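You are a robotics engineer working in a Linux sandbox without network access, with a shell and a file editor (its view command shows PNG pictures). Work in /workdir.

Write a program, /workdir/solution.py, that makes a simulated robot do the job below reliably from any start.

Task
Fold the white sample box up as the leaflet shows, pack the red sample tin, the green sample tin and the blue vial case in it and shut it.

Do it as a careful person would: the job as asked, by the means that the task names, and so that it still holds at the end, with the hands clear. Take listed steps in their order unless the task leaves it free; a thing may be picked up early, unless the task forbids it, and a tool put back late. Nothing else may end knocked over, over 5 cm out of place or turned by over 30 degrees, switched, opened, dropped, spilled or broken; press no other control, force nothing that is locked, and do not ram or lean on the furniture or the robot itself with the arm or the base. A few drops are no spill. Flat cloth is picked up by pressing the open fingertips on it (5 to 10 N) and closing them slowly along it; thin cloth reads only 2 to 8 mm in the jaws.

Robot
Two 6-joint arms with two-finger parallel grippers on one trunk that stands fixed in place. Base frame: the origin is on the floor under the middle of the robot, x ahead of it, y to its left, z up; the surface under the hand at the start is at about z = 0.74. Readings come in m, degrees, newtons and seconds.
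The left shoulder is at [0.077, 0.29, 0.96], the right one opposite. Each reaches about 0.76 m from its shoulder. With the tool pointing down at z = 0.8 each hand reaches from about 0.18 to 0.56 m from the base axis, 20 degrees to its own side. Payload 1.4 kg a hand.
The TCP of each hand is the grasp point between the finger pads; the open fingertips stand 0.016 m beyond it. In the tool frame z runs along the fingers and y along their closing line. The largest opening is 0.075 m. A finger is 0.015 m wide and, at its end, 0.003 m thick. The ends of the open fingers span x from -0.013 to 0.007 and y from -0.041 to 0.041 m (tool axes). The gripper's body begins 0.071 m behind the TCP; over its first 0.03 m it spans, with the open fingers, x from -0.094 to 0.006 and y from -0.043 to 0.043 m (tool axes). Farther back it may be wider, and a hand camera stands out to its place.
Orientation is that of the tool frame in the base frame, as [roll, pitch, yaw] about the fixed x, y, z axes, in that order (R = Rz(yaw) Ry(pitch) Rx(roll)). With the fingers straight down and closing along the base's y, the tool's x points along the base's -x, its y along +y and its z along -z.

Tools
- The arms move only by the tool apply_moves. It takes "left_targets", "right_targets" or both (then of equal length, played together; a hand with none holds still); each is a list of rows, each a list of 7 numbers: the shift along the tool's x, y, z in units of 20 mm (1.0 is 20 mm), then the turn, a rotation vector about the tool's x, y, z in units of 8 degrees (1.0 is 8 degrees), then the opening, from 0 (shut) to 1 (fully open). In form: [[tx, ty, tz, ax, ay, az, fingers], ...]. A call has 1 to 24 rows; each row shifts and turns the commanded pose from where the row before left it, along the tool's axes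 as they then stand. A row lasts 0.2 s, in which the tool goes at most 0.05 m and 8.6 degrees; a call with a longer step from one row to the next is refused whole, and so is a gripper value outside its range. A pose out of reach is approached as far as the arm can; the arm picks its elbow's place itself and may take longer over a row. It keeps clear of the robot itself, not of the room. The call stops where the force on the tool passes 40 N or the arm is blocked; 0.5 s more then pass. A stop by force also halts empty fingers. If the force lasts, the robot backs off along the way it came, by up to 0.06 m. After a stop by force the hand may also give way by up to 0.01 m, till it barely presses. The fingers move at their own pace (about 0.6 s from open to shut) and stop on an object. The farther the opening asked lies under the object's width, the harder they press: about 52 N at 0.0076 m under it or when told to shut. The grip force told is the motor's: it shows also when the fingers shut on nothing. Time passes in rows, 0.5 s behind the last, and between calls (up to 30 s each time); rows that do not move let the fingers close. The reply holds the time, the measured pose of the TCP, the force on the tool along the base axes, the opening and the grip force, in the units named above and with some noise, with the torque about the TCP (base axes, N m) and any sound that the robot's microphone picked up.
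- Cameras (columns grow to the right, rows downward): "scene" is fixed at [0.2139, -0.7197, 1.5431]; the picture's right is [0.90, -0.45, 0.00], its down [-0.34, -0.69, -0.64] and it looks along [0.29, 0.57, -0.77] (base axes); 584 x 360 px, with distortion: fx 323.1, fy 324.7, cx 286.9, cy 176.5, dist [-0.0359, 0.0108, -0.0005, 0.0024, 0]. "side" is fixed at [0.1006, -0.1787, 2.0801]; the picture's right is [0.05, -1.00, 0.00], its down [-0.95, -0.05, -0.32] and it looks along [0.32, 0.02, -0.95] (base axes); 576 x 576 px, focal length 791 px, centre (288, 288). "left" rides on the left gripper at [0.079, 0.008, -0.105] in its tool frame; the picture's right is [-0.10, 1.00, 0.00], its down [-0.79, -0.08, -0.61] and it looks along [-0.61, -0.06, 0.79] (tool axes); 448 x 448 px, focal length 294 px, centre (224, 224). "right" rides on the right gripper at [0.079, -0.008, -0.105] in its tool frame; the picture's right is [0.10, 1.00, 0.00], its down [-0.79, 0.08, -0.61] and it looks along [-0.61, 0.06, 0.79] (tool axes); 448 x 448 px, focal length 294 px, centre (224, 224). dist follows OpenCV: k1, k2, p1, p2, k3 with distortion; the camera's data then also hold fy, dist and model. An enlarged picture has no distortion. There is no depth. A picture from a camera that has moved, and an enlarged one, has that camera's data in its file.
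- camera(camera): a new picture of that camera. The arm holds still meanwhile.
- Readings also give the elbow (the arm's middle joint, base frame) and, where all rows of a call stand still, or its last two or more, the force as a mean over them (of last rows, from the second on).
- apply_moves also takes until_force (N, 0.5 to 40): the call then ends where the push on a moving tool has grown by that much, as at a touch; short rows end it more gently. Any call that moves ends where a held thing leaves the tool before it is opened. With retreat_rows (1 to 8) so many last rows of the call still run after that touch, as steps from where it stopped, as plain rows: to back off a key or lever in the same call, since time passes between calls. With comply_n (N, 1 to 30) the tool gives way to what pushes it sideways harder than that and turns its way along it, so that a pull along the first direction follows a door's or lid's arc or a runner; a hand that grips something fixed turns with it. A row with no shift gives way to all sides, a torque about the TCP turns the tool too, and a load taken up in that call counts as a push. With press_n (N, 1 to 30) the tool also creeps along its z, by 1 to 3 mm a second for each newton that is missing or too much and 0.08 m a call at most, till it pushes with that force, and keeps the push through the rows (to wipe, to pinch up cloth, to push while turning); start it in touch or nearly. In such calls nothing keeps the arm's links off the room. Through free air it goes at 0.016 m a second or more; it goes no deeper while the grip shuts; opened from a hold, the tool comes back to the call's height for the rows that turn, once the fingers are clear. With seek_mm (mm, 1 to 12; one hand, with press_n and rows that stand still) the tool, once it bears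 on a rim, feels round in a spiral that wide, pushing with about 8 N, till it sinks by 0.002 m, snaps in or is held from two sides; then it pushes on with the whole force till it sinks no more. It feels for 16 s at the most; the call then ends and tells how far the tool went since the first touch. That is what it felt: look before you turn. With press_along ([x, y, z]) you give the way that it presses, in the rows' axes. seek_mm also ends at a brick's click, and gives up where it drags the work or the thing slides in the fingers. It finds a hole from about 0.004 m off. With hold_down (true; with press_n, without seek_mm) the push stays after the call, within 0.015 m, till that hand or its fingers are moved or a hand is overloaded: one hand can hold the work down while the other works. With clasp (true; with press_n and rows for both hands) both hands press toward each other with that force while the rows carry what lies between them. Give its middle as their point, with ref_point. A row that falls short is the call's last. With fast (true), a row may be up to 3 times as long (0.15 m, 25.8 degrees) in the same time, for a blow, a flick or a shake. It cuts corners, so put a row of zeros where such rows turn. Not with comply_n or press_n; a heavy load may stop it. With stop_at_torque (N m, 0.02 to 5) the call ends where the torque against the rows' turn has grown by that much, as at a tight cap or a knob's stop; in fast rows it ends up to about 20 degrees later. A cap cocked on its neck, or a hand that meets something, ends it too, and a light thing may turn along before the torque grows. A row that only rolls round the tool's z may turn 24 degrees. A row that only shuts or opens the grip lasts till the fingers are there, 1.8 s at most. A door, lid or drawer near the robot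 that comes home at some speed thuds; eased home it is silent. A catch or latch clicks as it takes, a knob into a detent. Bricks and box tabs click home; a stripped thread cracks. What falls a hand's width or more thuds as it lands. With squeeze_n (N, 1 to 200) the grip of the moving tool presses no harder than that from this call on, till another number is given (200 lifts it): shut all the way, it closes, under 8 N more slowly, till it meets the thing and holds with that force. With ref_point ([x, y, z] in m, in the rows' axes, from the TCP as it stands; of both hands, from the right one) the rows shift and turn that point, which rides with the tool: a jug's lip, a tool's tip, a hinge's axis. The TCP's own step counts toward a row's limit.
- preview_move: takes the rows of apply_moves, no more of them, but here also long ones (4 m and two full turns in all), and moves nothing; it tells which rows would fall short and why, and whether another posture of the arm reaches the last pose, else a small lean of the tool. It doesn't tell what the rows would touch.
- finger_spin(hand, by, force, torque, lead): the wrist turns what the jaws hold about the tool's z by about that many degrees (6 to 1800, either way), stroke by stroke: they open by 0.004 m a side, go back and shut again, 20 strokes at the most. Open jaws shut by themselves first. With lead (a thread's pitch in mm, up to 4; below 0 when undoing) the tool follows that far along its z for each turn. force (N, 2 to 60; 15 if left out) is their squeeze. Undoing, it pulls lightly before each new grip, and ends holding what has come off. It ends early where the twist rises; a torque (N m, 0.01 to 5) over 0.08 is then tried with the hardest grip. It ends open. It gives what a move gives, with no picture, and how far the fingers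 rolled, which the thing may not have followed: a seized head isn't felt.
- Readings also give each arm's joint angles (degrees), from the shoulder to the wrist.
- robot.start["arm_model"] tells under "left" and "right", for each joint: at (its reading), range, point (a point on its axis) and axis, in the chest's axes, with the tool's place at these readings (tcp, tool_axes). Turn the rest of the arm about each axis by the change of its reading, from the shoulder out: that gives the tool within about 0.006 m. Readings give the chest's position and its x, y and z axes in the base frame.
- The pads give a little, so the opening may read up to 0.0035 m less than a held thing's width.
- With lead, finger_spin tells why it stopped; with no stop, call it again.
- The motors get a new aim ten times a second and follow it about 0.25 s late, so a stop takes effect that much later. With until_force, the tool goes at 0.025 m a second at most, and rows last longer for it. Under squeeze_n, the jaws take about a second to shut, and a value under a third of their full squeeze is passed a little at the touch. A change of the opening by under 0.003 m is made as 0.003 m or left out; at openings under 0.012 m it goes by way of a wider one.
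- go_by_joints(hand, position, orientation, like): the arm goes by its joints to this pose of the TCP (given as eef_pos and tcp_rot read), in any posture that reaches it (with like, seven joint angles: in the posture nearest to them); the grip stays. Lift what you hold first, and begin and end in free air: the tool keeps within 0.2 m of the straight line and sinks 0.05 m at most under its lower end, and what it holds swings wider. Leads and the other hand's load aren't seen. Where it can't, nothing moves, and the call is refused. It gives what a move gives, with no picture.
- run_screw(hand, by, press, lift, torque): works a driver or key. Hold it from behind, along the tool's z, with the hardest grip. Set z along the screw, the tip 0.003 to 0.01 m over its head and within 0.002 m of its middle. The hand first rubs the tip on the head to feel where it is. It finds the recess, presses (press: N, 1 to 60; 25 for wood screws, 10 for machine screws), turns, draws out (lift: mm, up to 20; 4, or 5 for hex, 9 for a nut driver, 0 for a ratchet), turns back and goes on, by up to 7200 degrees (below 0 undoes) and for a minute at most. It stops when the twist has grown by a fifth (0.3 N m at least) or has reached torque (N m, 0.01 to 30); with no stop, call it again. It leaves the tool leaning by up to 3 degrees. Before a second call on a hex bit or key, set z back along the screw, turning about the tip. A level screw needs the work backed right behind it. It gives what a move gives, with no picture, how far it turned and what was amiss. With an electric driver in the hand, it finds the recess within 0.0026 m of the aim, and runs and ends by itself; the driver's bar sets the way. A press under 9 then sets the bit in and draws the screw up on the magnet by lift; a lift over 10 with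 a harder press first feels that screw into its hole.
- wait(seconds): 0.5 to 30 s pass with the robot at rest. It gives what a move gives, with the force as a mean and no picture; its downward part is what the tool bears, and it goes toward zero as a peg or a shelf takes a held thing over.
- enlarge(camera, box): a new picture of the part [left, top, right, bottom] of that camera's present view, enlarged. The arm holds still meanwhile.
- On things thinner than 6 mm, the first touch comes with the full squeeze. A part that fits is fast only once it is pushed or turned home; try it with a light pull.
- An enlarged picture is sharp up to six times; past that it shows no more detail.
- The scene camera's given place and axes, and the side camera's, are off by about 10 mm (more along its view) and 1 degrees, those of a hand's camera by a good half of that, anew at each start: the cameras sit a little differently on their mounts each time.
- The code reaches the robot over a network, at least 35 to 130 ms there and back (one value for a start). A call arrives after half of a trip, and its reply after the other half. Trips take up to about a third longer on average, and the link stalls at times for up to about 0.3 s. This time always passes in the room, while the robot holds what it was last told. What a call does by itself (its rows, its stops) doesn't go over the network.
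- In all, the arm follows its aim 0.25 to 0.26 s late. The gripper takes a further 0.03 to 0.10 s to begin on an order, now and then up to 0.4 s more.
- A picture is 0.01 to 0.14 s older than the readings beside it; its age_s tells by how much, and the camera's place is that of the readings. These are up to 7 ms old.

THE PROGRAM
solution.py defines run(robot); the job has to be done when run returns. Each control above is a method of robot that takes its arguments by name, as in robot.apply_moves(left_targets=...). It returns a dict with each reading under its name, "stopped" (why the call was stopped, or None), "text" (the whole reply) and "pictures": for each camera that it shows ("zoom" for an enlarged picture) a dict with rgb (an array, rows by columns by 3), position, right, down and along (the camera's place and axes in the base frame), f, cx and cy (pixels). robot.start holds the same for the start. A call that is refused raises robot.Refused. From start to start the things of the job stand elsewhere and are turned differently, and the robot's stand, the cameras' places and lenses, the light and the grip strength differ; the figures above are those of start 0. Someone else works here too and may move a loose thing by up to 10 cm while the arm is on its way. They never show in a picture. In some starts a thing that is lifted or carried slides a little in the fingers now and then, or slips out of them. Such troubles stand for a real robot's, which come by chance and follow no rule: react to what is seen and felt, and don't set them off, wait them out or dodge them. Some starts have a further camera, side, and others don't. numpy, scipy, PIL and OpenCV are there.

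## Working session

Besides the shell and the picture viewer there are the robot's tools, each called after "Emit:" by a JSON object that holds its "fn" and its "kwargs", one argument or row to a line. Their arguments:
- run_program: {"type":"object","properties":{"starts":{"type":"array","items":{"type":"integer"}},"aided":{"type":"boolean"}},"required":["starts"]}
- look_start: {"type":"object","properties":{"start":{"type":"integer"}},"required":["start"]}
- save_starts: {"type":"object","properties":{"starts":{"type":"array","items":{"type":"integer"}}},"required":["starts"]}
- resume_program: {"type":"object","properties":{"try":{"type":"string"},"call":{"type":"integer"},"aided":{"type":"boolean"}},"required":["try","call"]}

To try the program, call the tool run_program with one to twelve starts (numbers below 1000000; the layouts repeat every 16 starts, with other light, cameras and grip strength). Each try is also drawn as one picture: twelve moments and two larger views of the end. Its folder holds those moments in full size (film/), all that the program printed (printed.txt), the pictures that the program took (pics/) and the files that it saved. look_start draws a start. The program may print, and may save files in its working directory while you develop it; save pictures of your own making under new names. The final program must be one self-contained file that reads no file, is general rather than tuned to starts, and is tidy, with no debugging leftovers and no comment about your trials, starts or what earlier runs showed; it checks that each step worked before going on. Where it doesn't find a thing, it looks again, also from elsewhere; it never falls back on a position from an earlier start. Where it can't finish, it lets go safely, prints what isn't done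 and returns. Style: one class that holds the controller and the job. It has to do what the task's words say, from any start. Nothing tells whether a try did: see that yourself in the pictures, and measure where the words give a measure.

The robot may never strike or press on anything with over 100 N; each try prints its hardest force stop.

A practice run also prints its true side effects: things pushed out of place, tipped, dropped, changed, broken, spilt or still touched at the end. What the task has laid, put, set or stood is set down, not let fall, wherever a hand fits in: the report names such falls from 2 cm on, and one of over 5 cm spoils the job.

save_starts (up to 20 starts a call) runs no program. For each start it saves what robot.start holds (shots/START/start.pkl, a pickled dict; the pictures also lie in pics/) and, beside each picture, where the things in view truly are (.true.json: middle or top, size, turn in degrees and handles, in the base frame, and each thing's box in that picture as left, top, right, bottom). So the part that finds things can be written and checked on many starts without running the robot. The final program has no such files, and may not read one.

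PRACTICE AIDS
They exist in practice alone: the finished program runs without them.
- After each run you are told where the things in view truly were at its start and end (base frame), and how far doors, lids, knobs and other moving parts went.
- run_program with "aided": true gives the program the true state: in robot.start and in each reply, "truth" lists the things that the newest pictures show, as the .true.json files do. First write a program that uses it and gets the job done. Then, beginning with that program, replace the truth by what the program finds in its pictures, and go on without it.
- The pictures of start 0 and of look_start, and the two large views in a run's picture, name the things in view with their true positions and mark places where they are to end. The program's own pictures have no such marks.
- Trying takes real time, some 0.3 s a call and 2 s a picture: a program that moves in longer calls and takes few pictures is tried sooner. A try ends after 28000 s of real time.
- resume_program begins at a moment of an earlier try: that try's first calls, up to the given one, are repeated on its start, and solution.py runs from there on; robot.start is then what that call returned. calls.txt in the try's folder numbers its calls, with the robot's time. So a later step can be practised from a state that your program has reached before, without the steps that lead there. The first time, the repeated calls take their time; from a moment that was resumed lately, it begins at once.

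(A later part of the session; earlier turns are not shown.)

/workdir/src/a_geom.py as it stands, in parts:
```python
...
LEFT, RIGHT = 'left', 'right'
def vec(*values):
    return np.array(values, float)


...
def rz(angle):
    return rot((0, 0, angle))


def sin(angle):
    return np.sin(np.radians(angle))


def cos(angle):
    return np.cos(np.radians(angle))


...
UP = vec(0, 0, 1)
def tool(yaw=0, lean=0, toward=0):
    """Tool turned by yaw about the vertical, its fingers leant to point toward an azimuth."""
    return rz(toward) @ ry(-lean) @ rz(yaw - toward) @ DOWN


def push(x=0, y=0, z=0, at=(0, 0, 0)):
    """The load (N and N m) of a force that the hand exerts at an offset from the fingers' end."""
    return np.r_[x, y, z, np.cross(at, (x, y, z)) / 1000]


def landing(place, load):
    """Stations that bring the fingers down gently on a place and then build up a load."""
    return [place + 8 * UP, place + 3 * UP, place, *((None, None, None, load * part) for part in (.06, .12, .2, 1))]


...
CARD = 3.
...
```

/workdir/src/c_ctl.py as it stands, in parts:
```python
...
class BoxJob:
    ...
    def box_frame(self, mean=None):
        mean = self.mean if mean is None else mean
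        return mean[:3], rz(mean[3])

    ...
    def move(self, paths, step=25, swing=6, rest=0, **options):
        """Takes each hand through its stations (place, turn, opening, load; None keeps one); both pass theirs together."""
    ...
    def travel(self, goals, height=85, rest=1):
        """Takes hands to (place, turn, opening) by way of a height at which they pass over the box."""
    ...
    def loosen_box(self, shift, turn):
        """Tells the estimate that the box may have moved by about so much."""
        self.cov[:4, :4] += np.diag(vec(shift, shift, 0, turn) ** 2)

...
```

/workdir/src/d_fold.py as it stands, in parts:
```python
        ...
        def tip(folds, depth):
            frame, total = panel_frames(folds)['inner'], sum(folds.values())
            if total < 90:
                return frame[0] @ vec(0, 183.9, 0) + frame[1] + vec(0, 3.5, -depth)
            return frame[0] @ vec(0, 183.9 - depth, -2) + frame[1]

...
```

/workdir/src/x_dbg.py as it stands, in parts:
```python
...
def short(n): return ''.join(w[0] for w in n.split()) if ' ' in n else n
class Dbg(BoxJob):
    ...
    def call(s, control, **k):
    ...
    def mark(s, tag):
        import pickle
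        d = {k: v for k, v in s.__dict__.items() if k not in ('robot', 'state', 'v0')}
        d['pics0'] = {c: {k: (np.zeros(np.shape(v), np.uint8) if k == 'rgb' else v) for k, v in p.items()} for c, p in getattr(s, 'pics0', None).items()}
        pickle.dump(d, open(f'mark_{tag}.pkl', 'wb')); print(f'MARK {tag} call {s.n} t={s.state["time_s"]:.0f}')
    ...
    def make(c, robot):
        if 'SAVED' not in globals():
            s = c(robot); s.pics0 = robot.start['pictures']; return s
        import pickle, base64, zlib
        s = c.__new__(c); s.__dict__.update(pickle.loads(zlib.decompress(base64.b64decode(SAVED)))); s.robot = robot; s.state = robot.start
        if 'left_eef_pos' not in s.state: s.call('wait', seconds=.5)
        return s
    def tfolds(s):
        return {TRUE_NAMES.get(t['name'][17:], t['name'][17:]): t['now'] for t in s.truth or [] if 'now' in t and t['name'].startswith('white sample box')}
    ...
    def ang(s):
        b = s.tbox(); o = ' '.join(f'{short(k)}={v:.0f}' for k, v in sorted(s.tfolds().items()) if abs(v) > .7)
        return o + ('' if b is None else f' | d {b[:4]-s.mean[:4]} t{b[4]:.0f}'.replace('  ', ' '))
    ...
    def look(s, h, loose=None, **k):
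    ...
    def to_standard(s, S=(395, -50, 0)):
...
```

```bash
cd /workdir; cat src/c_ctl.py
```

```text
# ---------------------------------------------------------------- the controller and the job

# Each arm's error in the joints, true less read, as five terms a joint: zero offset, flex, drag by friction,
# play, and a rest that fades with the posture. The estimate holds the box's x, y, z and yaw before them.
ERROR_MEAN = np.r_[np.zeros(12), np.full(6, -.12), np.zeros(12)]
ERROR_SPREAD = np.r_[1.5, 2.5, 3, 3, 2.5, 2, .01, .08, .2, .8, .7, .1, np.full(6, .07),
                     .01, .01, .01, .3, .5, .7, .2, .15, .2, .3, .35, .3]
USUAL_TORQUES = vec(0, 10.5, 4.8, .3, 0, 0)
MOST_STRAIN = 85.   # a command much farther from the hand than this counts as a blocked arm


class Unfinished(Exception):
    """The job can't go on."""


class Mishap(Exception):
    """A step went wrong; it may be tried again."""


class BoxJob:
    def __init__(self, robot):
        self.robot, self.state = robot, robot.start
        self.mean = np.r_[0, 0, 740, 0, ERROR_MEAN, ERROR_MEAN]
        self.cov = np.diag(np.r_[15, 15, 3, 2, ERROR_SPREAD, ERROR_SPREAD] ** 2)
        self.folds = {name: 0. for name in NAMES[1:]}
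        self.arms = {}
        for k, hand in enumerate((LEFT, RIGHT)):
            chain = make_chain(robot.start['arm_model'][hand], vec(*robot.start['chest position']))
            self.arms[hand] = Record(chain=chain, terms=slice(4 + 30 * k, 34 + 30 * k), drag=np.zeros(6),
                                     seen_at=chain.at, mount=None, eye=None, opening=FULL_OPENING)
            self.find_mount(hand, make_view(robot.start['pictures'][hand]))
        for hand in self.arms:
            self.take_over(hand)

    # ------------------------------------------------------------ readings

    def call(self, control, **arguments):
        reply = getattr(self.robot, control)(**arguments)
        if 'left_eef_pos' in reply:
            self.state = reply
        return reply

    def read_pose(self, hand):
        return (vec(*self.state[hand + '_eef_pos']) * 1000,
                Rotation.from_euler('xyz', self.state[hand + '_tcp_rot'], degrees=True).as_matrix())

    def read_joints(self, hand):
        return inverse(self.arms[hand].chain, *self.read_pose(hand), vec(*self.state[hand + '_joint angles'])[JOINTS], 5)[0]

    def error_terms(self, arm, q):
        """The matrix that takes an arm's part of the estimate to its joints' errors at the angles q."""
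        torques = gravity_torques(arm.chain, q)
        terms = np.ones(6), torques - USUAL_TORQUES, arm.drag, np.tanh(torques / .05), np.full(6, self.likeness(arm, q))
        return np.hstack([np.diag(term) for term in terms])

    @staticmethod
    def likeness(arm, q):
        return np.exp(-norm((q - arm.seen_at) * (1, 1, 1, 1, 1, .4)) / 60)

    def box_frame(self, mean=None):
        mean = self.mean if mean is None else mean
        return mean[:3], rz(mean[3])

    def to_box(self, place, turn):
        origin, axes = self.box_frame()
        return (place - origin) @ axes, axes.T @ turn

    def to_base(self, place, turn):
        origin, axes = self.box_frame()
        return origin + axes @ place, axes @ turn

    def true_pose(self, hand, q=None):
        """Where the fingers' end is taken to be, in the base frame."""
        arm = self.arms[hand]
        q = self.read_joints(hand) if q is None else q
        tcp, turn = forward(arm.chain, q + self.error_terms(arm, q) @ self.mean[arm.terms])[:2]
        return tcp + turn @ TIP, turn

    def tip(self, hand):
        """Where the fingers' end is taken to be, in the box's frame."""
        return self.to_box(*self.true_pose(hand))

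    # ------------------------------------------------------------ motion

    def resync(self, hand):
        """Takes the measured pose as the commanded one, as the robot does after a stop."""
        arm = self.arms[hand]
        arm.command, arm.q = self.read_pose(hand), self.read_joints(hand)
        arm.drag, arm.load, arm.strain = np.zeros(6), push(), np.zeros(6)

    def take_over(self, hand):
        """Sets the robot's commanded pose to a known one: that which the hand has now, in free air."""
        self.resync(hand)
        self.call('go_by_joints', hand=hand, position=self.state[hand + '_eef_pos'],
                  orientation=self.state[hand + '_tcp_rot'], like=self.state[hand + '_joint angles'])

    def aim(self, hand):
        """The pose that the hand was last sent to, in the box's frame, its opening and its load."""
        arm = self.arms[hand]
        return (*self.to_box(*self.true_pose(hand, arm.q)), arm.opening, arm.load)

    def command_for(self, arm, place, turn, load):
        """The pose to command so that the fingers' end truly comes to a pose in the box's frame and exerts a load."""
        place, turn = self.to_base(place, turn)
        error = self.error_terms(arm, arm.q) @ self.mean[arm.terms]
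        q, miss = inverse(arm.chain, place - turn @ TIP, turn, arm.q + error, 8)
        force, torque = load.reshape(2, 3) @ self.box_frame()[1].T
        jacobian = forward(arm.chain, q)[2]
        strain = (np.degrees(jacobian[:3]).T @ force / 1000
                  + jacobian[3:].T @ (torque + np.cross(turn @ TIP, force) / 1000)) / STIFFNESS
        strain *= MOST_STRAIN / max(norm(jacobian[:3] @ strain), MOST_STRAIN)
        q = q - self.error_terms(arm, q - error) @ self.mean[arm.terms]
        if miss > 3 or (q < arm.chain.range[0] - 1).any() or (q > arm.chain.range[1] + 1).any():
            raise Mishap(f'a pose is out of reach {np.round(q)} {miss:.0f}')
        change = q - arm.q + .1 * (strain - arm.strain)
        arm.load, arm.strain = load, strain
        arm.drag, arm.q = np.clip(arm.drag + np.sign(change) * np.maximum(np.abs(change) - .02, 0) / .08, -1, 1), q
        return forward(arm.chain, np.clip(q + strain + DEAD_BAND * arm.drag, *arm.chain.range))[:2]

    def move(self, paths, step=25, swing=6, rest=0, **options):
        """Takes each hand through its stations (place, turn, opening, load; None keeps one); both pass theirs together."""
        before = {hand: Record(**vars(arm)) for hand, arm in self.arms.items()}
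        try:
            rows = self.plan(paths, step, swing, rest)
        except Mishap:
            for hand, arm in before.items():
                vars(self.arms[hand]).update(vars(arm))
            raise
        heard = ''
        for first in range(0, len(next(iter(rows.values()))), 24):
            reply = self.call('apply_moves', **{hand + '_targets': rows[hand][first:first + 24] for hand in rows}, **options)
            trouble = reply['stopped'] or next((f'{key}: {reply[key]}' for key in reply if 'out of reach' in key), None)
            if trouble:
                for hand in rows:
                    self.resync(hand)
                raise Mishap(f'a move was cut short ({trouble})')
            heard += reply['text']
        return heard

    def plan(self, paths, step, swing, rest):
        last = {hand: self.aim(hand) for hand in paths}
        rows = {hand: [] for hand in paths}
        for k in range(max(map(len, paths.values()))):
            legs = {}
            for hand, path in paths.items():
                station = path[k] if k < len(path) else ()
                station = (*(station if isinstance(station, tuple) else (station,)), None, None, None, None)
                goal = [old if new is None else new for old, new in zip(last[hand], station)]
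                legs[hand], last[hand] = (last[hand], goal, rotvec(last[hand][1].T @ goal[1])), goal
            count = max(int(max(norm(goal[0] - start[0]) / step, norm(turn) / swing, norm(goal[3][:3] - start[3][:3]) / 5) - .02) + 1
                        for start, goal, turn in legs.values())
            for part in np.arange(1, count + 1) / count:
                poses = {hand: self.command_for(self.arms[hand], start[0] + (goal[0] - start[0]) * part,
                                                start[1] @ rot(turn * part), start[3] + (goal[3] - start[3]) * part)
                         for hand, (start, goal, turn) in legs.items()}
                self.add_rows(rows, poses, {hand: last[hand][2] for hand in paths})
        for _ in range(rest):
            self.add_rows(rows, {hand: self.arms[hand].command for hand in paths}, {hand: last[hand][2] for hand in paths})
        return rows

    def add_rows(self, rows, poses, openings):
        """Appends to each hand's rows as many as the longest way to these commanded poses needs."""
        ways = {hand: (place - self.arms[hand].command[0], rotvec(self.arms[hand].command[1].T @ turn))
                for hand, (place, turn) in poses.items()}
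        count = max(int(max(norm(shift) / 49, norm(turn) / 8.5)) + 1 for shift, turn in ways.values())
        for hand, (shift, turn) in ways.items():
            arm = self.arms[hand]
            for k in range(count):
                axes = arm.command[1] @ rot(turn * k / count)
                rows[hand].append([*(shift @ axes / count / 20).tolist(), *(turn / count / 8).tolist(),
                                   float(np.clip(openings[hand] / FULL_OPENING, 0, 1))])
            arm.command, arm.opening = poses[hand], openings[hand]

    def travel(self, goals, height=85, rest=1):
        """Takes hands to (place, turn, opening) by way of a height at which they pass over the box."""
        paths = {}
        for hand, (place, turn, opening) in goals.items():
            start = self.aim(hand)[0]
            paths[hand] = [(vec(*start[:2], max(start[2], height)), None, None, push()),
                           (vec(*place[:2], max(place[2], height)), turn, opening), vec(*place)]
        self.move(paths, step=40, swing=8.3, rest=rest)

    # ------------------------------------------------------------ calibration

    def loosen_box(self, shift, turn):
        """Tells the estimate that the box may have moved by about so much."""
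        self.cov[:4, :4] += np.diag(vec(shift, shift, 0, turn) ** 2)

    def find_mount(self, hand, view):
        """Notes where the hand's camera is said to sit and, once both open fingertips show, where it truly sits."""
        arm = self.arms[hand]
        if arm.mount is None:
            tcp, turn = self.read_pose(hand)
            arm.mount = Record(eye=(view.eye - tcp) @ turn, turn=turn.T @ view.turn)
        if arm.eye is None and self.state[hand + '_width'] > .07:
            arm.eye = find_eye(view, arm.mount, self.state[hand + '_width'] * 1000)

    def snap(self, hand):
        """A picture of a hand's camera, and the joint angles that the readings gave for it."""
        arm = self.arms[hand]
        view = make_view(self.call('camera', camera=hand)['pictures'][hand])
        self.find_mount(hand, view)
        turn = view.turn @ arm.mount.turn.T
        return view, inverse(arm.chain, view.eye - turn @ arm.mount.eye, turn, self.read_joints(hand), 5)[0]

    def look(self, hand, loose=None):
        """Fits the box to a hand's picture, and so mends the estimate and the loose folds (name: spread)."""
        arm, loose = self.arms[hand], loose or {}
        view, q = self.snap(hand)
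        if arm.eye is None:
            return None
        rest, kept = np.arange(arm.terms.stop - 6, arm.terms.stop), self.likeness(arm, q) * .9
        self.mean[rest] *= kept
        self.cov[rest] *= kept
        self.cov[:, rest] *= kept
        self.cov[rest, rest] += (1 - kept ** 2) * ERROR_SPREAD[-6:] ** 2
        arm.seen_at = q
        terms = self.error_terms(arm, q)
        tcp, turn, jacobian, _ = forward(arm.chain, q + terms @ self.mean[arm.terms])
        origin = self.mean[:3]
        # How the tool's pose about its TCP, as seen from the box, changes with the estimate.
        effect = np.zeros((6, len(self.mean)))
        effect[:, arm.terms], effect[:3, :3] = jacobian @ terms, -np.eye(3)
        effect[:, 3] = -np.r_[np.radians(np.cross((0, 0, 1), tcp - origin)), 0, 0, 1]
        spread = effect @ self.cov @ effect.T + np.diag(vec(.3, .3, .3, .1, .1, .1) ** 2)
        root = np.linalg.cholesky(spread)

        def model(x):
            change = root @ x[:6]
            axes = rot(change[3:]) @ turn
            eye, camera = self.to_box(tcp + change[:3] + axes @ arm.eye, axes @ arm.mount.turn)
            return {**self.folds, **{name: self.folds[name] + loose[name] * v for name, v in zip(loose, x[6:])}}, camera, eye

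        doubt = 2.5 * np.sqrt(np.trace(spread[:3, :3])) + 5 * np.sqrt(np.trace(spread[3:, 3:])) + 2 * max(loose.values(), default=0)
        reaches = [r for r in (70, 50, 30, 20, 14, 8) if r < doubt + 10]
        fit = max((fit_edges(view, model, 6 + len(loose), (*reaches[k:], 5, 3, 3)) for k in range(min(3, len(reaches)))),
                  key=lambda result: result.score)
        fit.view, fit.model = view, model
        fit.good = len(fit.fitting) > max(25, .5 * len(fit.shown))
        if fit.good:
            gain = self.cov @ effect.T @ np.linalg.inv(root).T
            self.folds = model(fit.x)[0]
            self.mean = self.mean + gain @ fit.x[:6]
            self.cov = self.cov - gain @ (np.eye(6) - fit.cov[:6, :6]) @ gain.T
        return fit
```

```bash
cd /workdir; cat src/d_fold.py src/x_dbg.py mk.sh; cat exp/q1.py
```

```text
    # ------------------------------------------------------------ moving the blank

    def drag(self, hand, spot, yaw, goal):
        """Slides the box toward goal (x, y, yaw in the base frame) under two fingertips pressed on it at spot."""
        start, turn, spot = self.mean[[0, 1, 3]], tool(yaw), vec(*spot, CARD)
        shift, twist = vec(*(goal[:2] - start[:2]), 0) @ rz(start[2]), goal[2] - start[2]
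        way = shift + rz(twist) @ spot - spot
        pull = push(*(way[:2] / max(norm(way), 3) * 8), -15)
        self.travel({hand: (spot + 25 * UP, turn, FULL_OPENING)}, height=40, rest=0)
        self.move({hand: [*landing(spot, push(z=-15)), (None, None, None, pull),
                          (spot + 1.15 * way, rz(1.15 * twist) @ turn), (None, None, None, push())]}, step=15, swing=3)
        self.move({hand: [spot + 1.15 * way + 70 * UP]}, step=35, rest=1)
        self.mean[[0, 1, 3]] = goal
        self.loosen_box(3 + .15 * norm(way), 2 + .25 * abs(twist))

    # ------------------------------------------------------------ folding

    def pinch(self, hand, hinge, outward, length, yaw, roll=36):
        """Lifts a flat panel's edge well off the table with one hand.

        One fingertip pins the card inside the crease; the other pad is squeezed against the panel's edge
        and carries it up as the hand rolls about the pinning tip. The jaws go on closing meanwhile, so
        that the pinning tip creeps toward the crease and the pad never loses its pressure.
        """
        out, hinge = rz(outward)[:, 0], vec(*hinge, CARD)

        def station(inset, lean, width, opening, force, share=1.):
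            half = (out * cos(lean) + UP * sin(lean)) * width / 2
            return hinge - inset * out + half, tool(yaw, lean, outward), opening, push(z=-force, at=-half * share)

        inset = FULL_OPENING - 6 - length
        down = station(inset, -2.3, FULL_OPENING, FULL_OPENING, 20, .4)
        self.move({hand: [(down[0] + 25 * UP, *down[1:3]), *landing(down[0], down[3])]}, step=15)
        self.move({hand: [station(inset, -2.3, width, length, 20, .4) for width in (74, 72, 70, 69)]}, rest=1, squeeze_n=11)
        bite = width = self.state[hand + '_width'] * 1000
        self.trace(hand, 'bite')
        path, lean, fold = [], -2.3, 0
        if bite > length + 10:
            for lean in np.linspace(0, roll, 13):
                width = bite - 3.05 * np.searchsorted((0, 11, 20, 26, 32), lean, 'right')
                reach = np.sqrt(length ** 2 - (width * sin(lean)) ** 2)
                inset, fold = max(width * cos(lean) - reach, 2), np.degrees(np.arcsin(width * sin(lean) / length))
                path.append(station(inset, lean, width, width, 20))
            self.move({hand: path}, rest=3, squeeze_n=200)
            self.trace(hand, 'rolled')
        self.move({hand: [station(inset, lean, width + 8, FULL_OPENING, 10), station(inset, lean, FULL_OPENING, FULL_OPENING, 10),
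                          station(inset, lean / 3, FULL_OPENING, FULL_OPENING, 0), (down[0] + 70 * UP, tool(yaw))]},
                  step=35, swing=8, rest=1, squeeze_n=200)
        self.loosen_box(4, 1)
        return set_angle(fold)

    def hold(self, hand, spot, turn):
        """Holds the card down with the shut fingers."""
        self.travel({hand: (vec(*spot, 30), turn, 0)}, rest=0)
        self.move({hand: landing(vec(*spot, CARD + 1), push(z=-17))}, step=15)

    def sweep(self, hand, hinge, outward, length, turn, offset, angle, peak):
        """Pushes a lifted panel over to peak with the shut fingers, sets the crease and eases it back."""
        out, hinge = rz(outward)[:, 0], vec(*hinge, CARD / 2)
        grip = np.clip(length * sin(angle) - 6, 6, 10)

        def station(fold, force):
            along, normal = out * cos(fold) + UP * sin(fold), out * sin(fold) - UP * cos(fold)
            depth = np.interp(fold, (60, 90), (grip, 11))
            if fold < 90:
                return hinge + length * along + CARD / 2 * normal - depth * UP + offset * out, turn, 0, push(*(-force * out))
            return hinge + (length - depth) * along + (CARD / 2 + offset * sin(fold)) * normal, turn, 0, push(*(-force * normal))

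        start = station(angle, 0)[0]
        self.travel({hand: (start + 14 * out + 30 * UP, turn, 0)}, rest=0)
        self.move({hand: [start + 14 * out]}, step=12, rest=1)
        self.trace(hand, 'low')
        self.move({hand: [start, *(station(fold, 5) for fold in np.linspace(angle, peak, int((peak - angle) / 9) + 2))]}, step=8)
        self.call('wait', seconds=4)
        self.trace(hand, 'peak')
        back = set_angle(peak) - 20
        self.move({hand: [station(fold, 0) for fold in np.linspace(peak, back, 7)] + [station(back, 0)[0] + 8 * out + 40 * UP]}, step=15)
        self.loosen_box(3, 1.5)
        return set_angle(peak)

    def fold_ear(self, hand, side, end, peak=148):
        """Turns an ear in with one finger while the other backs the side wall, and sets the crease."""
        turn, wall = tool(-90 * end, 18, -90 * end), 86.5

        def station(fold, opening=None, clear=0):
            reach = CARD / 2 + clear + 9 * max(cos(fold), 0) + 9 * sin(fold)
            x, y = -38 * sin(fold) + reach * cos(fold), 38 * cos(fold) + reach * sin(fold)
            opening = opening or max(CARD / 2 - x, 10)
            return vec(side * (wall + x + opening / 2), end * (78.2 + y), 22), turn, opening

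        start = station(0, 60, 16)
        self.travel({hand: start}, rest=0)
        self.trace(hand, 'ear low')
        self.move({hand: [station(fold, 60) for fold in range(0, 91, 15)]
                   + [station(105, 52), *(station(fold) for fold in np.linspace(120, peak, 4))]}, step=12)
        self.call('wait', seconds=4)
        self.trace(hand, 'ear peak')
        last = station(70, 40, 2)
        self.move({hand: [station(fold) for fold in (135, 120, 105)] + [station(90, 44), last, last[0] + 60 * UP]}, step=15)
        self.loosen_box(2, 1)
        return set_angle(peak)

    def roll_front(self, hand, turn):
        """Raises the front wall by its inner wall, rolls that over the ears and squeezes the tabs home."""
        lifted = self.folds['inner']

        def tip(folds, depth):
            frame, total = panel_frames(folds)['inner'], sum(folds.values())
            if total < 90:
                return frame[0] @ vec(0, 183.9, 0) + frame[1] + vec(0, 3.5, -depth)
            return frame[0] @ vec(0, 183.9 - depth, -2) + frame[1]

        grip = np.clip(46.4 * sin(lifted) - 6, 6, 10)
        path = []
        for part in np.linspace(0, 1, 17):
            folds = {'front': 90 * part, 'top': 45 * part, 'inner': lifted + (45 - lifted) * part}
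            total, opening = sum(folds.values()), np.interp(part, (.15, .75), (0, 58))
            force = np.interp(total, (40, 90), (3, 1)) * vec(0, -sin(max(total, 90)), cos(max(total, 90)))
            path.append((tip(folds, np.interp(total, (60, 90), (grip, 11))) + (0, opening / 2, 0), turn, opening, push(*force)))
        self.travel({hand: (path[0][0] + (0, 14, 30), turn, 0)}, rest=0)
        self.move({hand: [path[0][0] + (0, 14, 0)]}, step=12, rest=1)
        self.move({hand: path[:9]}, step=10)
        self.trace(hand, 'half')
        self.move({hand: path[9:]}, step=10)
        self.trace(hand, 'over')
        path = []
        for fold in np.linspace(0, 90, 10):
            inner = vec(0, 74.7 - 36 * cos(fold) - 1.5 * sin(fold), 50.5 - 36 * sin(fold) + 1.5 * cos(fold))
            opening = np.interp(fold, (0, 60), (97, 83.1)) - inner[1]
            path.append((inner + (0, opening / 2, 0), turn, opening, push(z=-4 * cos(fold))))
        for k in (0, 3, 6):
            self.move({hand: path[k:k + 3 + (k == 6)]}, step=8)
            self.trace(hand, 'down')
        self.move({hand: [(None, None, 0)]}, rest=2)
        self.trace(hand, 'squeezed')
        self.move({hand: [(None, None, 30)]}, rest=2)
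        self.move({hand: [self.aim(hand)[0] + 80 * UP]})


np.set_printoptions(precision=1, suppress=True, linewidth=200)
TRUE_NAMES = {'right side': 'near side', 'left side': 'far side', 'right back ear': 'near back ear', 'left back ear': 'far back ear',
  'right front ear': 'near front ear', 'left front ear': 'far front ear', 'front wall': 'front', 'wall top': 'top', 'inner wall': 'inner',
  'back wall': 'back', 'lid': 'lid', 'right lid wing': 'near wing', 'left lid wing': 'far wing', 'lid flap': 'flap'}
def short(n): return ''.join(w[0] for w in n.split()) if ' ' in n else n
class Dbg(BoxJob):
    n = 0; truth = None
    def call(s, control, **k):
        r = BoxJob.call(s, control, **k); s.n += 1; s.truth = r.get('truth', s.truth)
        if 'left_eef_pos' in r:
            for l in r['text'].split('\n'):
                if l.strip() and not l.startswith(('time_s', 'left_', 'right_', 'chest', 'left joints', 'right joints')): print('   MSG', s.n, l[:200])
            if control == 'apply_moves':
                with open('log.txt', 'a') as f:
                    for h, a in s.arms.items():
                        q = s.read_joints(h); J = forward(a.chain, q)[2]; qc = inverse(a.chain, *a.command, q, 5)[0]
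                        tau = np.degrees(J[:3]).T@r[h+'_wrist_force']/1000+J[3:].T@r[h+'_torque']
                        print(s.n, int(h == RIGHT), *np.round(np.r_[q, qc, tau, a.q, a.drag], 3), file=f)
        return r
    def mark(s, tag):
        import pickle
        d = {k: v for k, v in s.__dict__.items() if k not in ('robot', 'state', 'v0')}
        d['pics0'] = {c: {k: (np.zeros(np.shape(v), np.uint8) if k == 'rgb' else v) for k, v in p.items()} for c, p in getattr(s, 'pics0', None).items()}
        pickle.dump(d, open(f'mark_{tag}.pkl', 'wb')); print(f'MARK {tag} call {s.n} t={s.state["time_s"]:.0f}')
    @classmethod
    def make(c, robot):
        if 'SAVED' not in globals():
            s = c(robot); s.pics0 = robot.start['pictures']; return s
        import pickle, base64, zlib
        s = c.__new__(c); s.__dict__.update(pickle.loads(zlib.decompress(base64.b64decode(SAVED)))); s.robot = robot; s.state = robot.start
        if 'left_eef_pos' not in s.state: s.call('wait', seconds=.5)
        return s
    def tfolds(s):
        return {TRUE_NAMES.get(t['name'][17:], t['name'][17:]): t['now'] for t in s.truth or [] if 'now' in t and t['name'].startswith('white sample box')}
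    def tbox(s):
        for t in s.truth or []:
            if t['name'] == 'white sample box': return vec(t['centre'][0]*1000, t['centre'][1]*1000, t['centre'][2]*1000-1.5, (t['yaw'] % 360)-180, t['tilt'])
    def from_truth(s):
        s.truth = s.truth or s.robot.start['truth']; b = s.tbox(); s.mean[[0, 1, 3]] = b[[0, 1, 3]]; s.folds.update(s.tfolds())
        s.cov[:4, :] = 0; s.cov[:, :4] = 0; s.cov[:4, :4] = np.diag(vec(1, 1, .5, .5)**2)
    def ang(s):
        b = s.tbox(); o = ' '.join(f'{short(k)}={v:.0f}' for k, v in sorted(s.tfolds().items()) if abs(v) > .7)
        return o + ('' if b is None else f' | d {b[:4]-s.mean[:4]} t{b[4]:.0f}'.replace('  ', ' '))
    def say(s, h, tag=''):
        p, R = s.tip(h); a = s.aim(h)
        print(s.n, tag, h[0], p, 'e', p-a[0], 'r', rotvec(R@a[1].T), 'F', vec(*s.state[h+'_wrist_force'])@s.box_frame()[1], 'w', round(s.state[h+'_width']*1000, 1), s.ang())
    def look(s, h, loose=None, **k):
        p0, R0 = s.tip(h); f = BoxJob.look(s, h, loose, **k)
        if f is None: print(s.n, 'look', h, 'no eye'); return f
        p, R = s.tip(h)
        print(s.n, 'look', h[0], 'ok' if f.good else 'BAD', len(f.fitting), '/', len(f.shown), 'dp', p-p0, 'dr', rotvec(R@R0.T), ' '.join(f'{short(k)}={s.folds[k]:.0f}' for k in loose or {}))
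        im = cv2.resize(np.ascontiguousarray(f.view.rgb[..., ::-1]), None, fx=2, fy=2, interpolation=cv2.INTER_CUBIC)
        for pts, col, r in ((f.found.expected, (0, 0, 255), 6), (f.found.pixels, (0, 255, 0), 4)):
            for u in pts: cv2.circle(im, tuple(int(round(a)) for a in ((u+.5)*2-.5)*4), r, col, -1, cv2.LINE_AA, 2)
        cv2.imwrite(f'fit{s.n:03d}.jpg', im)
        return f
    def zoom(s, cam, p=(0, 0, 20), size=330):
        v = make_view(s.pics0[cam]) if not hasattr(s, 'v0') or cam not in s.v0 else s.v0[cam]
        s.v0 = {**getattr(s, 'v0', {}), cam: v}
        c = (s.to_base(vec(*p), np.eye(3))[0]-v.eye)@v.turn; uv = project(v, c); r = size/2*v.focal[0]/c[2]; uv = np.clip(uv, r, v.size-r)
        return s.call('enlarge', camera=cam, box=[int(uv[0]-r), int(uv[1]-r), int(uv[0]+r), int(uv[1]+r)])
    def trace(s, h, tag): s.say(h, tag)
    def to_standard(s, S=(395, -50, 0)):
        S = vec(*S); s.from_truth()
        s.travel({LEFT: (s.to_box(vec(330, 300, 900), DOWN)[0], tool(-s.mean[3]), 75), RIGHT: (vec(-20, -40, 80), tool(-s.mean[3]), 75)}, rest=3); s.look(RIGHT)
        for it in range(6):
            now = s.mean[[0, 1, 3]]; d = S-now
            if norm(d[:2]) < 10 and abs(d[2]) < 4: break
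            flap = s.to_base(vec(0, -303, 0), DOWN)[0]
            if abs(d[2]) >= 4 and norm(flap[:2]-(77, -290)) < 480:
                s.drag(RIGHT, (0, -303), 90, now+d*min(1, 25/abs(d[2]))*(min(1, 40/norm(d[:2])), min(1, 100/norm(d[:2])), 1))
            else: s.drag(RIGHT, (0, -30), -now[2], now+d*min(1, 130/norm(d[:2]))*(1, 1, 0))
            s.travel({RIGHT: (vec(-20, -100, 110), tool(30), 75)}, rest=1); s.look(RIGHT); print('   box', s.mean[:4], s.ang())
#!/bin/bash
# mk.sh exp.py [mark.pkl] : library + debug layer + experiment (+ saved state for resume_program) -> solution.py
cd /workdir; cat src/[a-h]_*.py src/x_dbg.py $1 > solution.py
[ -n "$2" ] && python3 -c "
import base64,zlib,pickle;b=open('$2','rb').read();print('SAVED=%r'%base64.b64encode(zlib.compress(b)));import sys;print('resume at call',pickle.loads(b)['n'],file=sys.stderr)" >> solution.py
python3 -c "import ast;ast.parse(open('/workdir/solution.py').read())"


def run(robot):
    s = Dbg.make(robot); R = RIGHT; L = LEFT; S = vec(395, -50, 0)
    if 'SAVED' not in globals():
        s.from_truth(); print('eyes', [a.eye for a in s.arms.values()])
        s.travel({L: (s.to_box(vec(330, 280, 900), DOWN)[0], tool(0), 75), R: (vec(-20, -40, 80), tool(0), 75)}, rest=3); s.look(R)
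        for it in range(4):
            d = S-s.mean[[0, 1, 3]]
            if norm(d[:2]) < 10 and abs(d[2]) < 4: break
            s.drag(R, (0, -30), S); s.say(R, 'drag'); s.look(R); s.say(R)
        for sg, nm in ((1, 'far side'), (-1, 'near side')):
            s.travel({R: (vec(sg*104, -30, 70), tool(90), 75)}, height=70, rest=2); s.look(R)
            s.folds[nm] = s.pinch(R, (sg*86.5, -30), 90-90*sg, 49.3, 90, 0); s.look(R, {nm: 8}); s.say(R, 'pinched')
        s.mark('pinched')
    s.travel({R: (vec(0, -220, 100), tool(0), 75), L: (vec(0, 110, 80), tool(0, 25, -60), 75)}, rest=2); s.look(L)
    s.hold(L, (0, 68), tool(0, 30, -70)); s.say(L, 'hold')
    for nm, sg, turn, off in (('far side', 1, tool(0, 18, 35), 8), ('near side', -1, tool(80, 10, 0), 4)):
        s.travel({R: (vec(sg*110, -45, 80), turn, 0)}, rest=2); s.look(R, {nm: 3})
        s.folds[nm] = s.sweep(R, (sg*86.5, -45), 90-90*sg, 49.3, turn, off, s.folds[nm], 142); s.say(R, 'swept'); s.look(R, {nm: 8})
    s.zoom('scene'); s.mark('sides')
```

View /workdir/start0/pics/000_side.png

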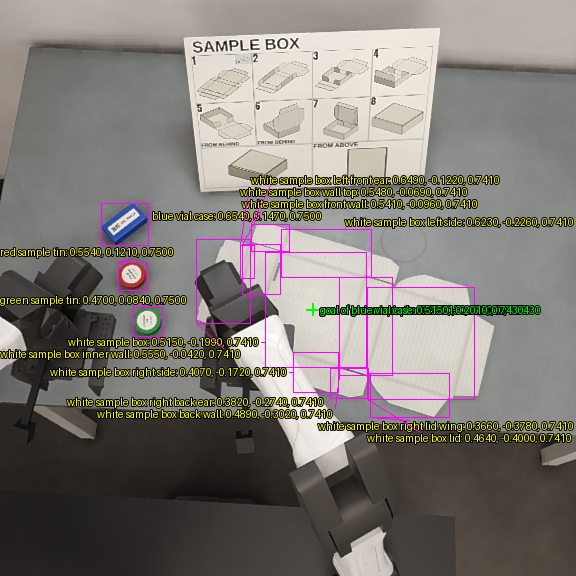

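```bash
cd /workdir; cat exp/q4.py exp/q3.py; ls runs; ls runs/027*; cat runs/027_start15/printed.txt | head -60; cat off.py
```

```text
def run(robot):
    s = Dbg.make(robot); R = RIGHT; L = LEFT; s.to_standard()
    Dbg.look = lambda s, h, l=None: BoxJob.look(s, h, l)
    Dbg.trace = lambda s, h, tag: print('  ', tag, f"w{s.state[h+'_width']*1000:.1f} g{s.state[h+'_grip_force']:.0f} a{s.tfolds()[nm]:.0f}", end='')
    for h, nm, hinge, outward, length, yaw in ((R, 'far side', (86.5, -50), 0, 49.3, 90), (R, 'near side', (-86.5, -30), 180, 49.3, 90), (R, 'near wing', (-82.3, -220), 180, 40.6, 90),
                                            (R, 'far wing', (82.3, -220), 0, 40.6, 90), (R, 'flap', (0, -283.2), -90, 40.1, 0), (L, 'inner', (-5, 137.5), 90, 46.4, 0)):
        out = rz(outward)[:, 0]
        s.travel({h: (vec(*hinge, 70)+out*(length-31), tool(yaw), 75)}, height=70, rest=2); s.look(h)
        try: s.folds[nm] = s.pinch(h, hinge, outward, length, yaw, 36 if h == R else 32)
        except Mishap as e: print(nm, e); return
        s.look(h, {nm: 8}); print('  ', nm, round(s.folds[nm]), s.ang())


def run(robot):
    s = Dbg.make(robot); R = hand = RIGHT; s.to_standard()
    Dbg.look = lambda s, h: BoxJob.look(s, h)
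    for nm, hinge, outward, length, yaw, N, share, sq in (('far side', (86.5, -50), 0, 49.3, 90, 19, .4, 10), ('far wing', (82.3, -220), 0, 40.6, 90, 20, .4, 10), ('flap', (0, -283.2), -90, 40.1, 0, 20, .4, 6)):
        out, inset = rz(outward)[:, 0], 69-length; H = vec(*hinge, CARD); pin = H-inset*out; l0 = -2.3
        def station(lean, width, opening, force, share=1.):
            half = (out*cos(lean)+UP*sin(lean))*width/2
            return pin+half, tool(yaw, lean, outward), opening, push(z=-force, at=-half*share)
        down = station(l0, 75, 75, N, share)
        s.travel({R: (down[0]+68*UP, tool(yaw), 75)}, height=60, rest=2); s.look(R)
        s.move({hand: [(down[0]+25*UP, *down[1:3]), *landing(down[0], down[3])]}, step=15)
        def pr(tag):
            p, T = s.tip(R); w = s.state['right_width']*1000; y = T[:, 1]*np.sign(T[:, 1]@out); p = p-H; F = vec(*s.state['right_wrist_force'])@s.box_frame()[1]
            print(f"{nm} {tag} w{w:.1f} g{s.state['right_grip_force']:.0f} in{(p-y*w/2)@out:.1f},{(p-y*w/2)[2]:.1f} out{(p+y*w/2)@out:.1f},{(p+y*w/2)[2]:.1f} lean{np.degrees(np.arcsin(y[2])):.1f} F{F@out:.0f},{F[2]:.0f} a{s.tfolds()[nm]:.1f}")
        pr('dn')
        s.move({R: [station(l0, w, length-12, N, share) for w in (74, 72, 70, 69)]}, rest=2, squeeze_n=sq); pr('bite')
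        for l in (-1, 1, 3, 5, 8, 11, 15, 20, 26):
            s.move({R: [station(l, inset*cos(l)+length, length-12, N, 1)]}); pr(f'l{l}')
        s.move({R: [station(26, 72, 75, 10), station(26, 75, 75, 10), station(5, 75, 75, 0), (down[0]+40*UP, tool(yaw))]}, swing=8, squeeze_n=200)
        s.loosen_box(4, 1); print(s.ang())
002_start0
004_start1
005_start1
005_start18
006_start1
007_start1
008_start1
009_start1
010_start1
010_start15
010_start7
011_start1
012_start1
013_start15
014_start1
015_start1
016_start15
017_start15
018_start15
019_start15
020_start15
021_start15
022_start15
023_start15
024_start15
025_start14
025_start15
026_start15
027_start14
027_start15
runs/027_start14:
calls.txt
film
film.png
fit004.jpg
fit010.jpg
fit015.jpg
fit020.jpg
fit025.jpg
fit030.jpg
fit035.jpg
log.txt
pics
printed.txt
solution.py

runs/027_start15:
calls.txt
film
film.png
fit004.jpg
fit009.jpg
fit014.jpg
fit019.jpg
fit024.jpg
log.txt
pics
printed.txt
solution.py
4 look r ok 184 / 200 dp [-1.4 -8.8 -2.7] dr [-1.   2.8  0.3] 
9 look r ok 166 / 174 dp [17.   6.1  0.4] dr [ 0.  -0.5 -5.1] 
   box [371.3 -55.7 740.    4.6]  | d [-5.3 -0.3 0.5 1.4] t0
14 look r ok 163 / 171 dp [16.7  4.9  0.2] dr [-0.1 -0.  -4.6] 
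   box [371.4 -55.2 740.    4.5]  | d [-5.4 -0.8 -0.5 1.5] t0
19 look r ok 164 / 176 dp [12.  -0.2  0. ] dr [-0.1  0.1 -3.9] 
   box [376.2 -49.6 740.    3.8]  | d [-5.2 0.6 0.5 1.2] t0
24 look r ok 214 / 227 dp [-6.5 -1.8  0. ] dr [-0.1  0.2  1. ] 
   box [402.1 -48.5 740.    2.9]  | d [-4.1 2.5 -0.5 1.1] t0
   bite w65.4 g14 a0   rolled w49.0 g0 a0   far side 2  | d [ 1.4 4.3 -0.5 0.9] t0
   bite w65.7 g14 a1   rolled w49.4 g0 a5   near side 6 ns=5 | d [ 1.  2. -0.5 0.9] t0
   bite w63.5 g12 a0   rolled w47.5 g0 a0   near wing 6 ns=5 | d [-0.2 6.4 0.5 0.5] t0
   bite w67.3 g10 a2   rolled w52.1 g0 a0   far wing 6  | d [1.7 8.2 0.5 0.9] t0
   bite w68.0 g14 a1   rolled w51.3 g0 a0   flap 12  | d [0.9 9.4 0.5 0.7] t0
   bite w66.9 g14 a0   rolled w50.2 g0 a-1   inner 1 inner=-1 ns=5 top=1 | d [ 1.1 10.3 0.5 0.5] t0
import os,sys,glob,pickle,json
os.chdir('/workdir')
exec(''.join(open(_f).read() for _f in sorted(glob.glob('src/[a-h]_*.py'))))
np.set_printoptions(precision=1,suppress=True,linewidth=200)
def loadpic(f):
    f=f.rsplit('.',1)[0]; j=json.load(open(f+'.json')); j['rgb']=cv2.imread(f+'.png')[...,::-1]; return j
LAY=np.load('layouts.npy')
def tile(ims,cols,w,out='v/a.png'):
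    ims=[cv2.resize(i,(w,int(i.shape[0]*w/i.shape[1])),interpolation=cv2.INTER_AREA) for i in ims]; h=max(i.shape[0] for i in ims)
    M=np.zeros((h*((len(ims)+cols-1)//cols),w*cols,3),np.uint8)
    for k,i in enumerate(ims): M[k//cols*h:k//cols*h+i.shape[0],k%cols*w:k%cols*w+w]=i
    cv2.imwrite(out,M)
ST=pickle.load(open('shots/1/start.pkl','rb'))
CH={h:make_chain(ST['arm_model'][h],vec(*ST['chest position'])) for h in (LEFT,RIGHT)}
def reach(h,box,p,T,q=None):
    "joint angles and the least margin to a limit (deg); box=(x,y,yaw)"
    B=rz(box[2]); P=vec(box[0],box[1],740)+B@p; T=B@T; c=CH[h]
    q,m=inverse(c,P-T@TIP,T,c.at if q is None else q,30)
    if m>1 or q[2]<2: return q,-99
    return q,min((q-c.range[0]).min(),(c.range[1]-q).min(),(q[2]-25)/2)
```

```bash
cd /workdir; cat runs/026_start15/printed.txt | tail -42; cat > exp/r1.py <<'EOF'


def run(robot):
    s = Dbg.make(robot); R = hand = RIGHT; s.to_standard(); s.mark('std')
    Dbg.look = lambda s, h: BoxJob.look(s, h)
    for nm, hinge, outward, length, yaw, N, share in (('far side', (86.5, -50), 0, 49.3, 90, 19, .4), ('near side', (-86.5, -30), 180, 49.3, 90, 20, .4), ('flap', (0, -283.2), -90, 40.1, 0, 20, .4)):
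        out, inset = rz(outward)[:, 0], 69-length; H = vec(*hinge, CARD); l0 = -2.3
        def station(inset, lean, width, opening, force, share=1.):
            half = (out*cos(lean)+UP*sin(lean))*width/2
            return H-inset*out+half, tool(yaw, lean, outward), opening, push(z=-force, at=-half*share)
        down = station(inset, l0, 75, 75, N, share)
        s.travel({R: (down[0]+68*UP, tool(yaw), 75)}, height=60, rest=2); s.look(R)
        s.move({hand: [(down[0]+25*UP, *down[1:3]), *landing(down[0], down[3])]}, step=15)
        def pr(tag):
            p, T = s.tip(R); w = s.state['right_width']*1000; y = T[:, 1]*np.sign(T[:, 1]@out); p = p-H; F = vec(*s.state['right_wrist_force'])@s.box_frame()[1]
            print(f"{short(nm)} {s.n} {tag} w{w:.1f} g{s.state['right_grip_force']:.0f} in{(p-y*w/2)@out:.1f},{(p-y*w/2)[2]:.1f} out{(p+y*w/2)@out:.1f},{(p+y*w/2)[2]:.1f} l{np.degrees(np.arcsin(y[2])):.1f} F{F@out:.0f},{F[2]:.0f} a{s.tfolds()[nm]:.1f}")
        pr('dn')
        for w in (70, 66, 62):
            s.move({R: [station(inset, l0, max(w, 69), w, N, share)]}, rest=1); pr(f'c{w}')
        s.call('enlarge', camera=R, box=[60, 120, 388, 448])
        for l, w in ((0, 62), (3, 62), (6, 59), (10, 59), (15, 56), (20, 56), (26, 53)):
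            ww = w+5; ins = max(ww*cos(l)-np.sqrt(length**2-(ww*sin(l))**2), 2)
            s.move({R: [station(ins, l, ww, w, N, .7)]}, rest=1); pr(f'l{l}/{w}')
            if l in (6, 20): s.call('enlarge', camera=R, box=[60, 120, 388, 448])
        s.move({R: [station(ins, 26, 72, 75, 10), station(ins, 26, 75, 75, 10), station(ins, 5, 75, 75, 0), (down[0]+40*UP, tool(yaw))]}, swing=8)
        s.loosen_box(4, 1); print(s.ang())
EOF
./mk.sh exp/r1.py
```

```text
4 look r ok 158 / 167 dp [-1.8 -9.4 -2.1] dr [-1.2  2.8  0.2] 
8 look r ok 152 / 154 dp [-1.1 -3.3  0.7] dr [ 0.2 -0.1 -4. ] 
   box [394.5 -46.8 740.    3.9]  | d [ 1.5 2.8 -0.5 0.1] t0
far side dn w74.9 g0 in-21.3,-5.8 out53.5,-9.0 lean-2.4 F-5,21 a0.2
far side bite w68.4 g12 in-19.0,-6.1 out49.3,-8.6 lean-2.1 F6,16 a0.9
far side l-1 w68.4 g12 in-19.1,-5.8 out49.3,-6.9 lean-0.9 F4,16 a2.7
far side l1 w68.0 g11 in-18.7,-5.8 out49.3,-4.6 lean1.0 F4,15 a5.4
far side l3 w68.0 g11 in-18.5,-5.7 out49.4,-2.1 lean3.0 F4,16 a8.2
far side l5 w68.0 g9 in-18.8,-5.6 out49.0,0.3 lean5.0 F4,15 a11.0
far side l8 w67.6 g8 in-18.8,-5.4 out48.2,3.8 lean7.8 F4,16 a15.1
far side l11 w67.3 g6 in-18.8,-5.4 out47.3,7.3 lean10.8 F4,16 a19.5
far side l15 w54.7 g0 in-16.0,-5.3 out37.0,8.3 lean14.5 F0,17 a3.3
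far side l20 w36.5 g0 in-14.4,-5.0 out20.3,6.6 lean18.5 F1,13 a3.3
far side l26 w36.5 g0 in-15.7,-4.7 out17.7,9.9 lean23.6 F2,12 a3.3
fs=3 | d [ 5.  3.2 -0.5 0.3] t0
far wing dn w74.9 g0 in-31.6,-7.0 out43.3,-10.5 lean-2.7 F-2,20 a0.1
far wing bite w69.9 g12 in-29.1,-7.3 out40.7,-10.2 lean-2.3 F5,17 a1.3
far wing l-1 w69.9 g12 in-29.0,-7.2 out40.9,-8.1 lean-0.7 F5,16 a3.9
far wing l1 w69.9 g10 in-29.0,-7.1 out40.9,-5.8 lean1.1 F4,16 a7.2
far wing l3 w69.5 g9 in-28.8,-6.8 out40.6,-3.0 lean3.2 F3,16 a10.9
far wing l5 w69.5 g8 in-28.9,-6.7 out40.3,-0.5 lean5.2 F4,15 a14.3
far wing l8 w66.5 g9 in-26.4,-6.7 out39.4,3.3 lean8.7 F5,16 a20.2
far wing l11 w65.7 g7 in-26.9,-6.5 out37.5,6.4 lean11.4 F3,15 a25.2
far wing l15 w64.2 g7 in-26.7,-6.4 out35.1,10.7 lean15.4 F4,15 a32.1
far wing l20 w27.7 g0 in-21.6,-6.2 out4.7,2.6 lean18.4 F2,8 a14.4
far wing l26 w27.7 g0 in-23.7,-5.8 out1.7,5.3 lean23.5 F4,7 a14.4
fs=3 fw=14 | d [-0.7 7.1 0.5 0.1] t0
flap dn w74.5 g0 in-26.5,-5.8 out48.0,-8.5 lean-2.1 F-2,21 a0.4
flap bite w69.2 g5 in-25.6,-6.2 out43.6,-8.8 lean-2.1 F1,17 a0.4
flap l-1 w66.1 g5 in-24.8,-6.1 out41.3,-7.0 lean-0.7 F1,15 a1.4
flap l1 w66.1 g5 in-24.9,-6.0 out41.2,-5.0 lean0.8 F1,14 a3.9
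flap l3 w65.7 g4 in-24.5,-6.0 out41.1,-2.6 lean3.0 F2,15 a7.3
flap l5 w63.5 g9 in-22.9,-5.8 out40.3,-0.0 lean5.3 F1,15 a10.5
flap l8 w61.6 g0 in-23.1,-5.7 out38.0,2.3 lean7.5 F2,15 a0.1
flap l11 w49.4 g0 in-21.9,-5.1 out26.8,3.4 lean9.9 F0,13 a0.1
flap l15 w33.8 g0 in-19.3,-4.9 out13.6,2.7 lean13.0 F-1,12 a0.1
flap l20 w27.4 g0 in-18.3,-5.1 out7.9,2.9 lean17.1 F-1,16 a0.1
flap l26 w27.4 g0 in-20.2,-5.0 out5.0,5.7 lean23.0 F-0,16 a0.1
fw=14 | d [3. 2.8 0.5 0.8] t0
```

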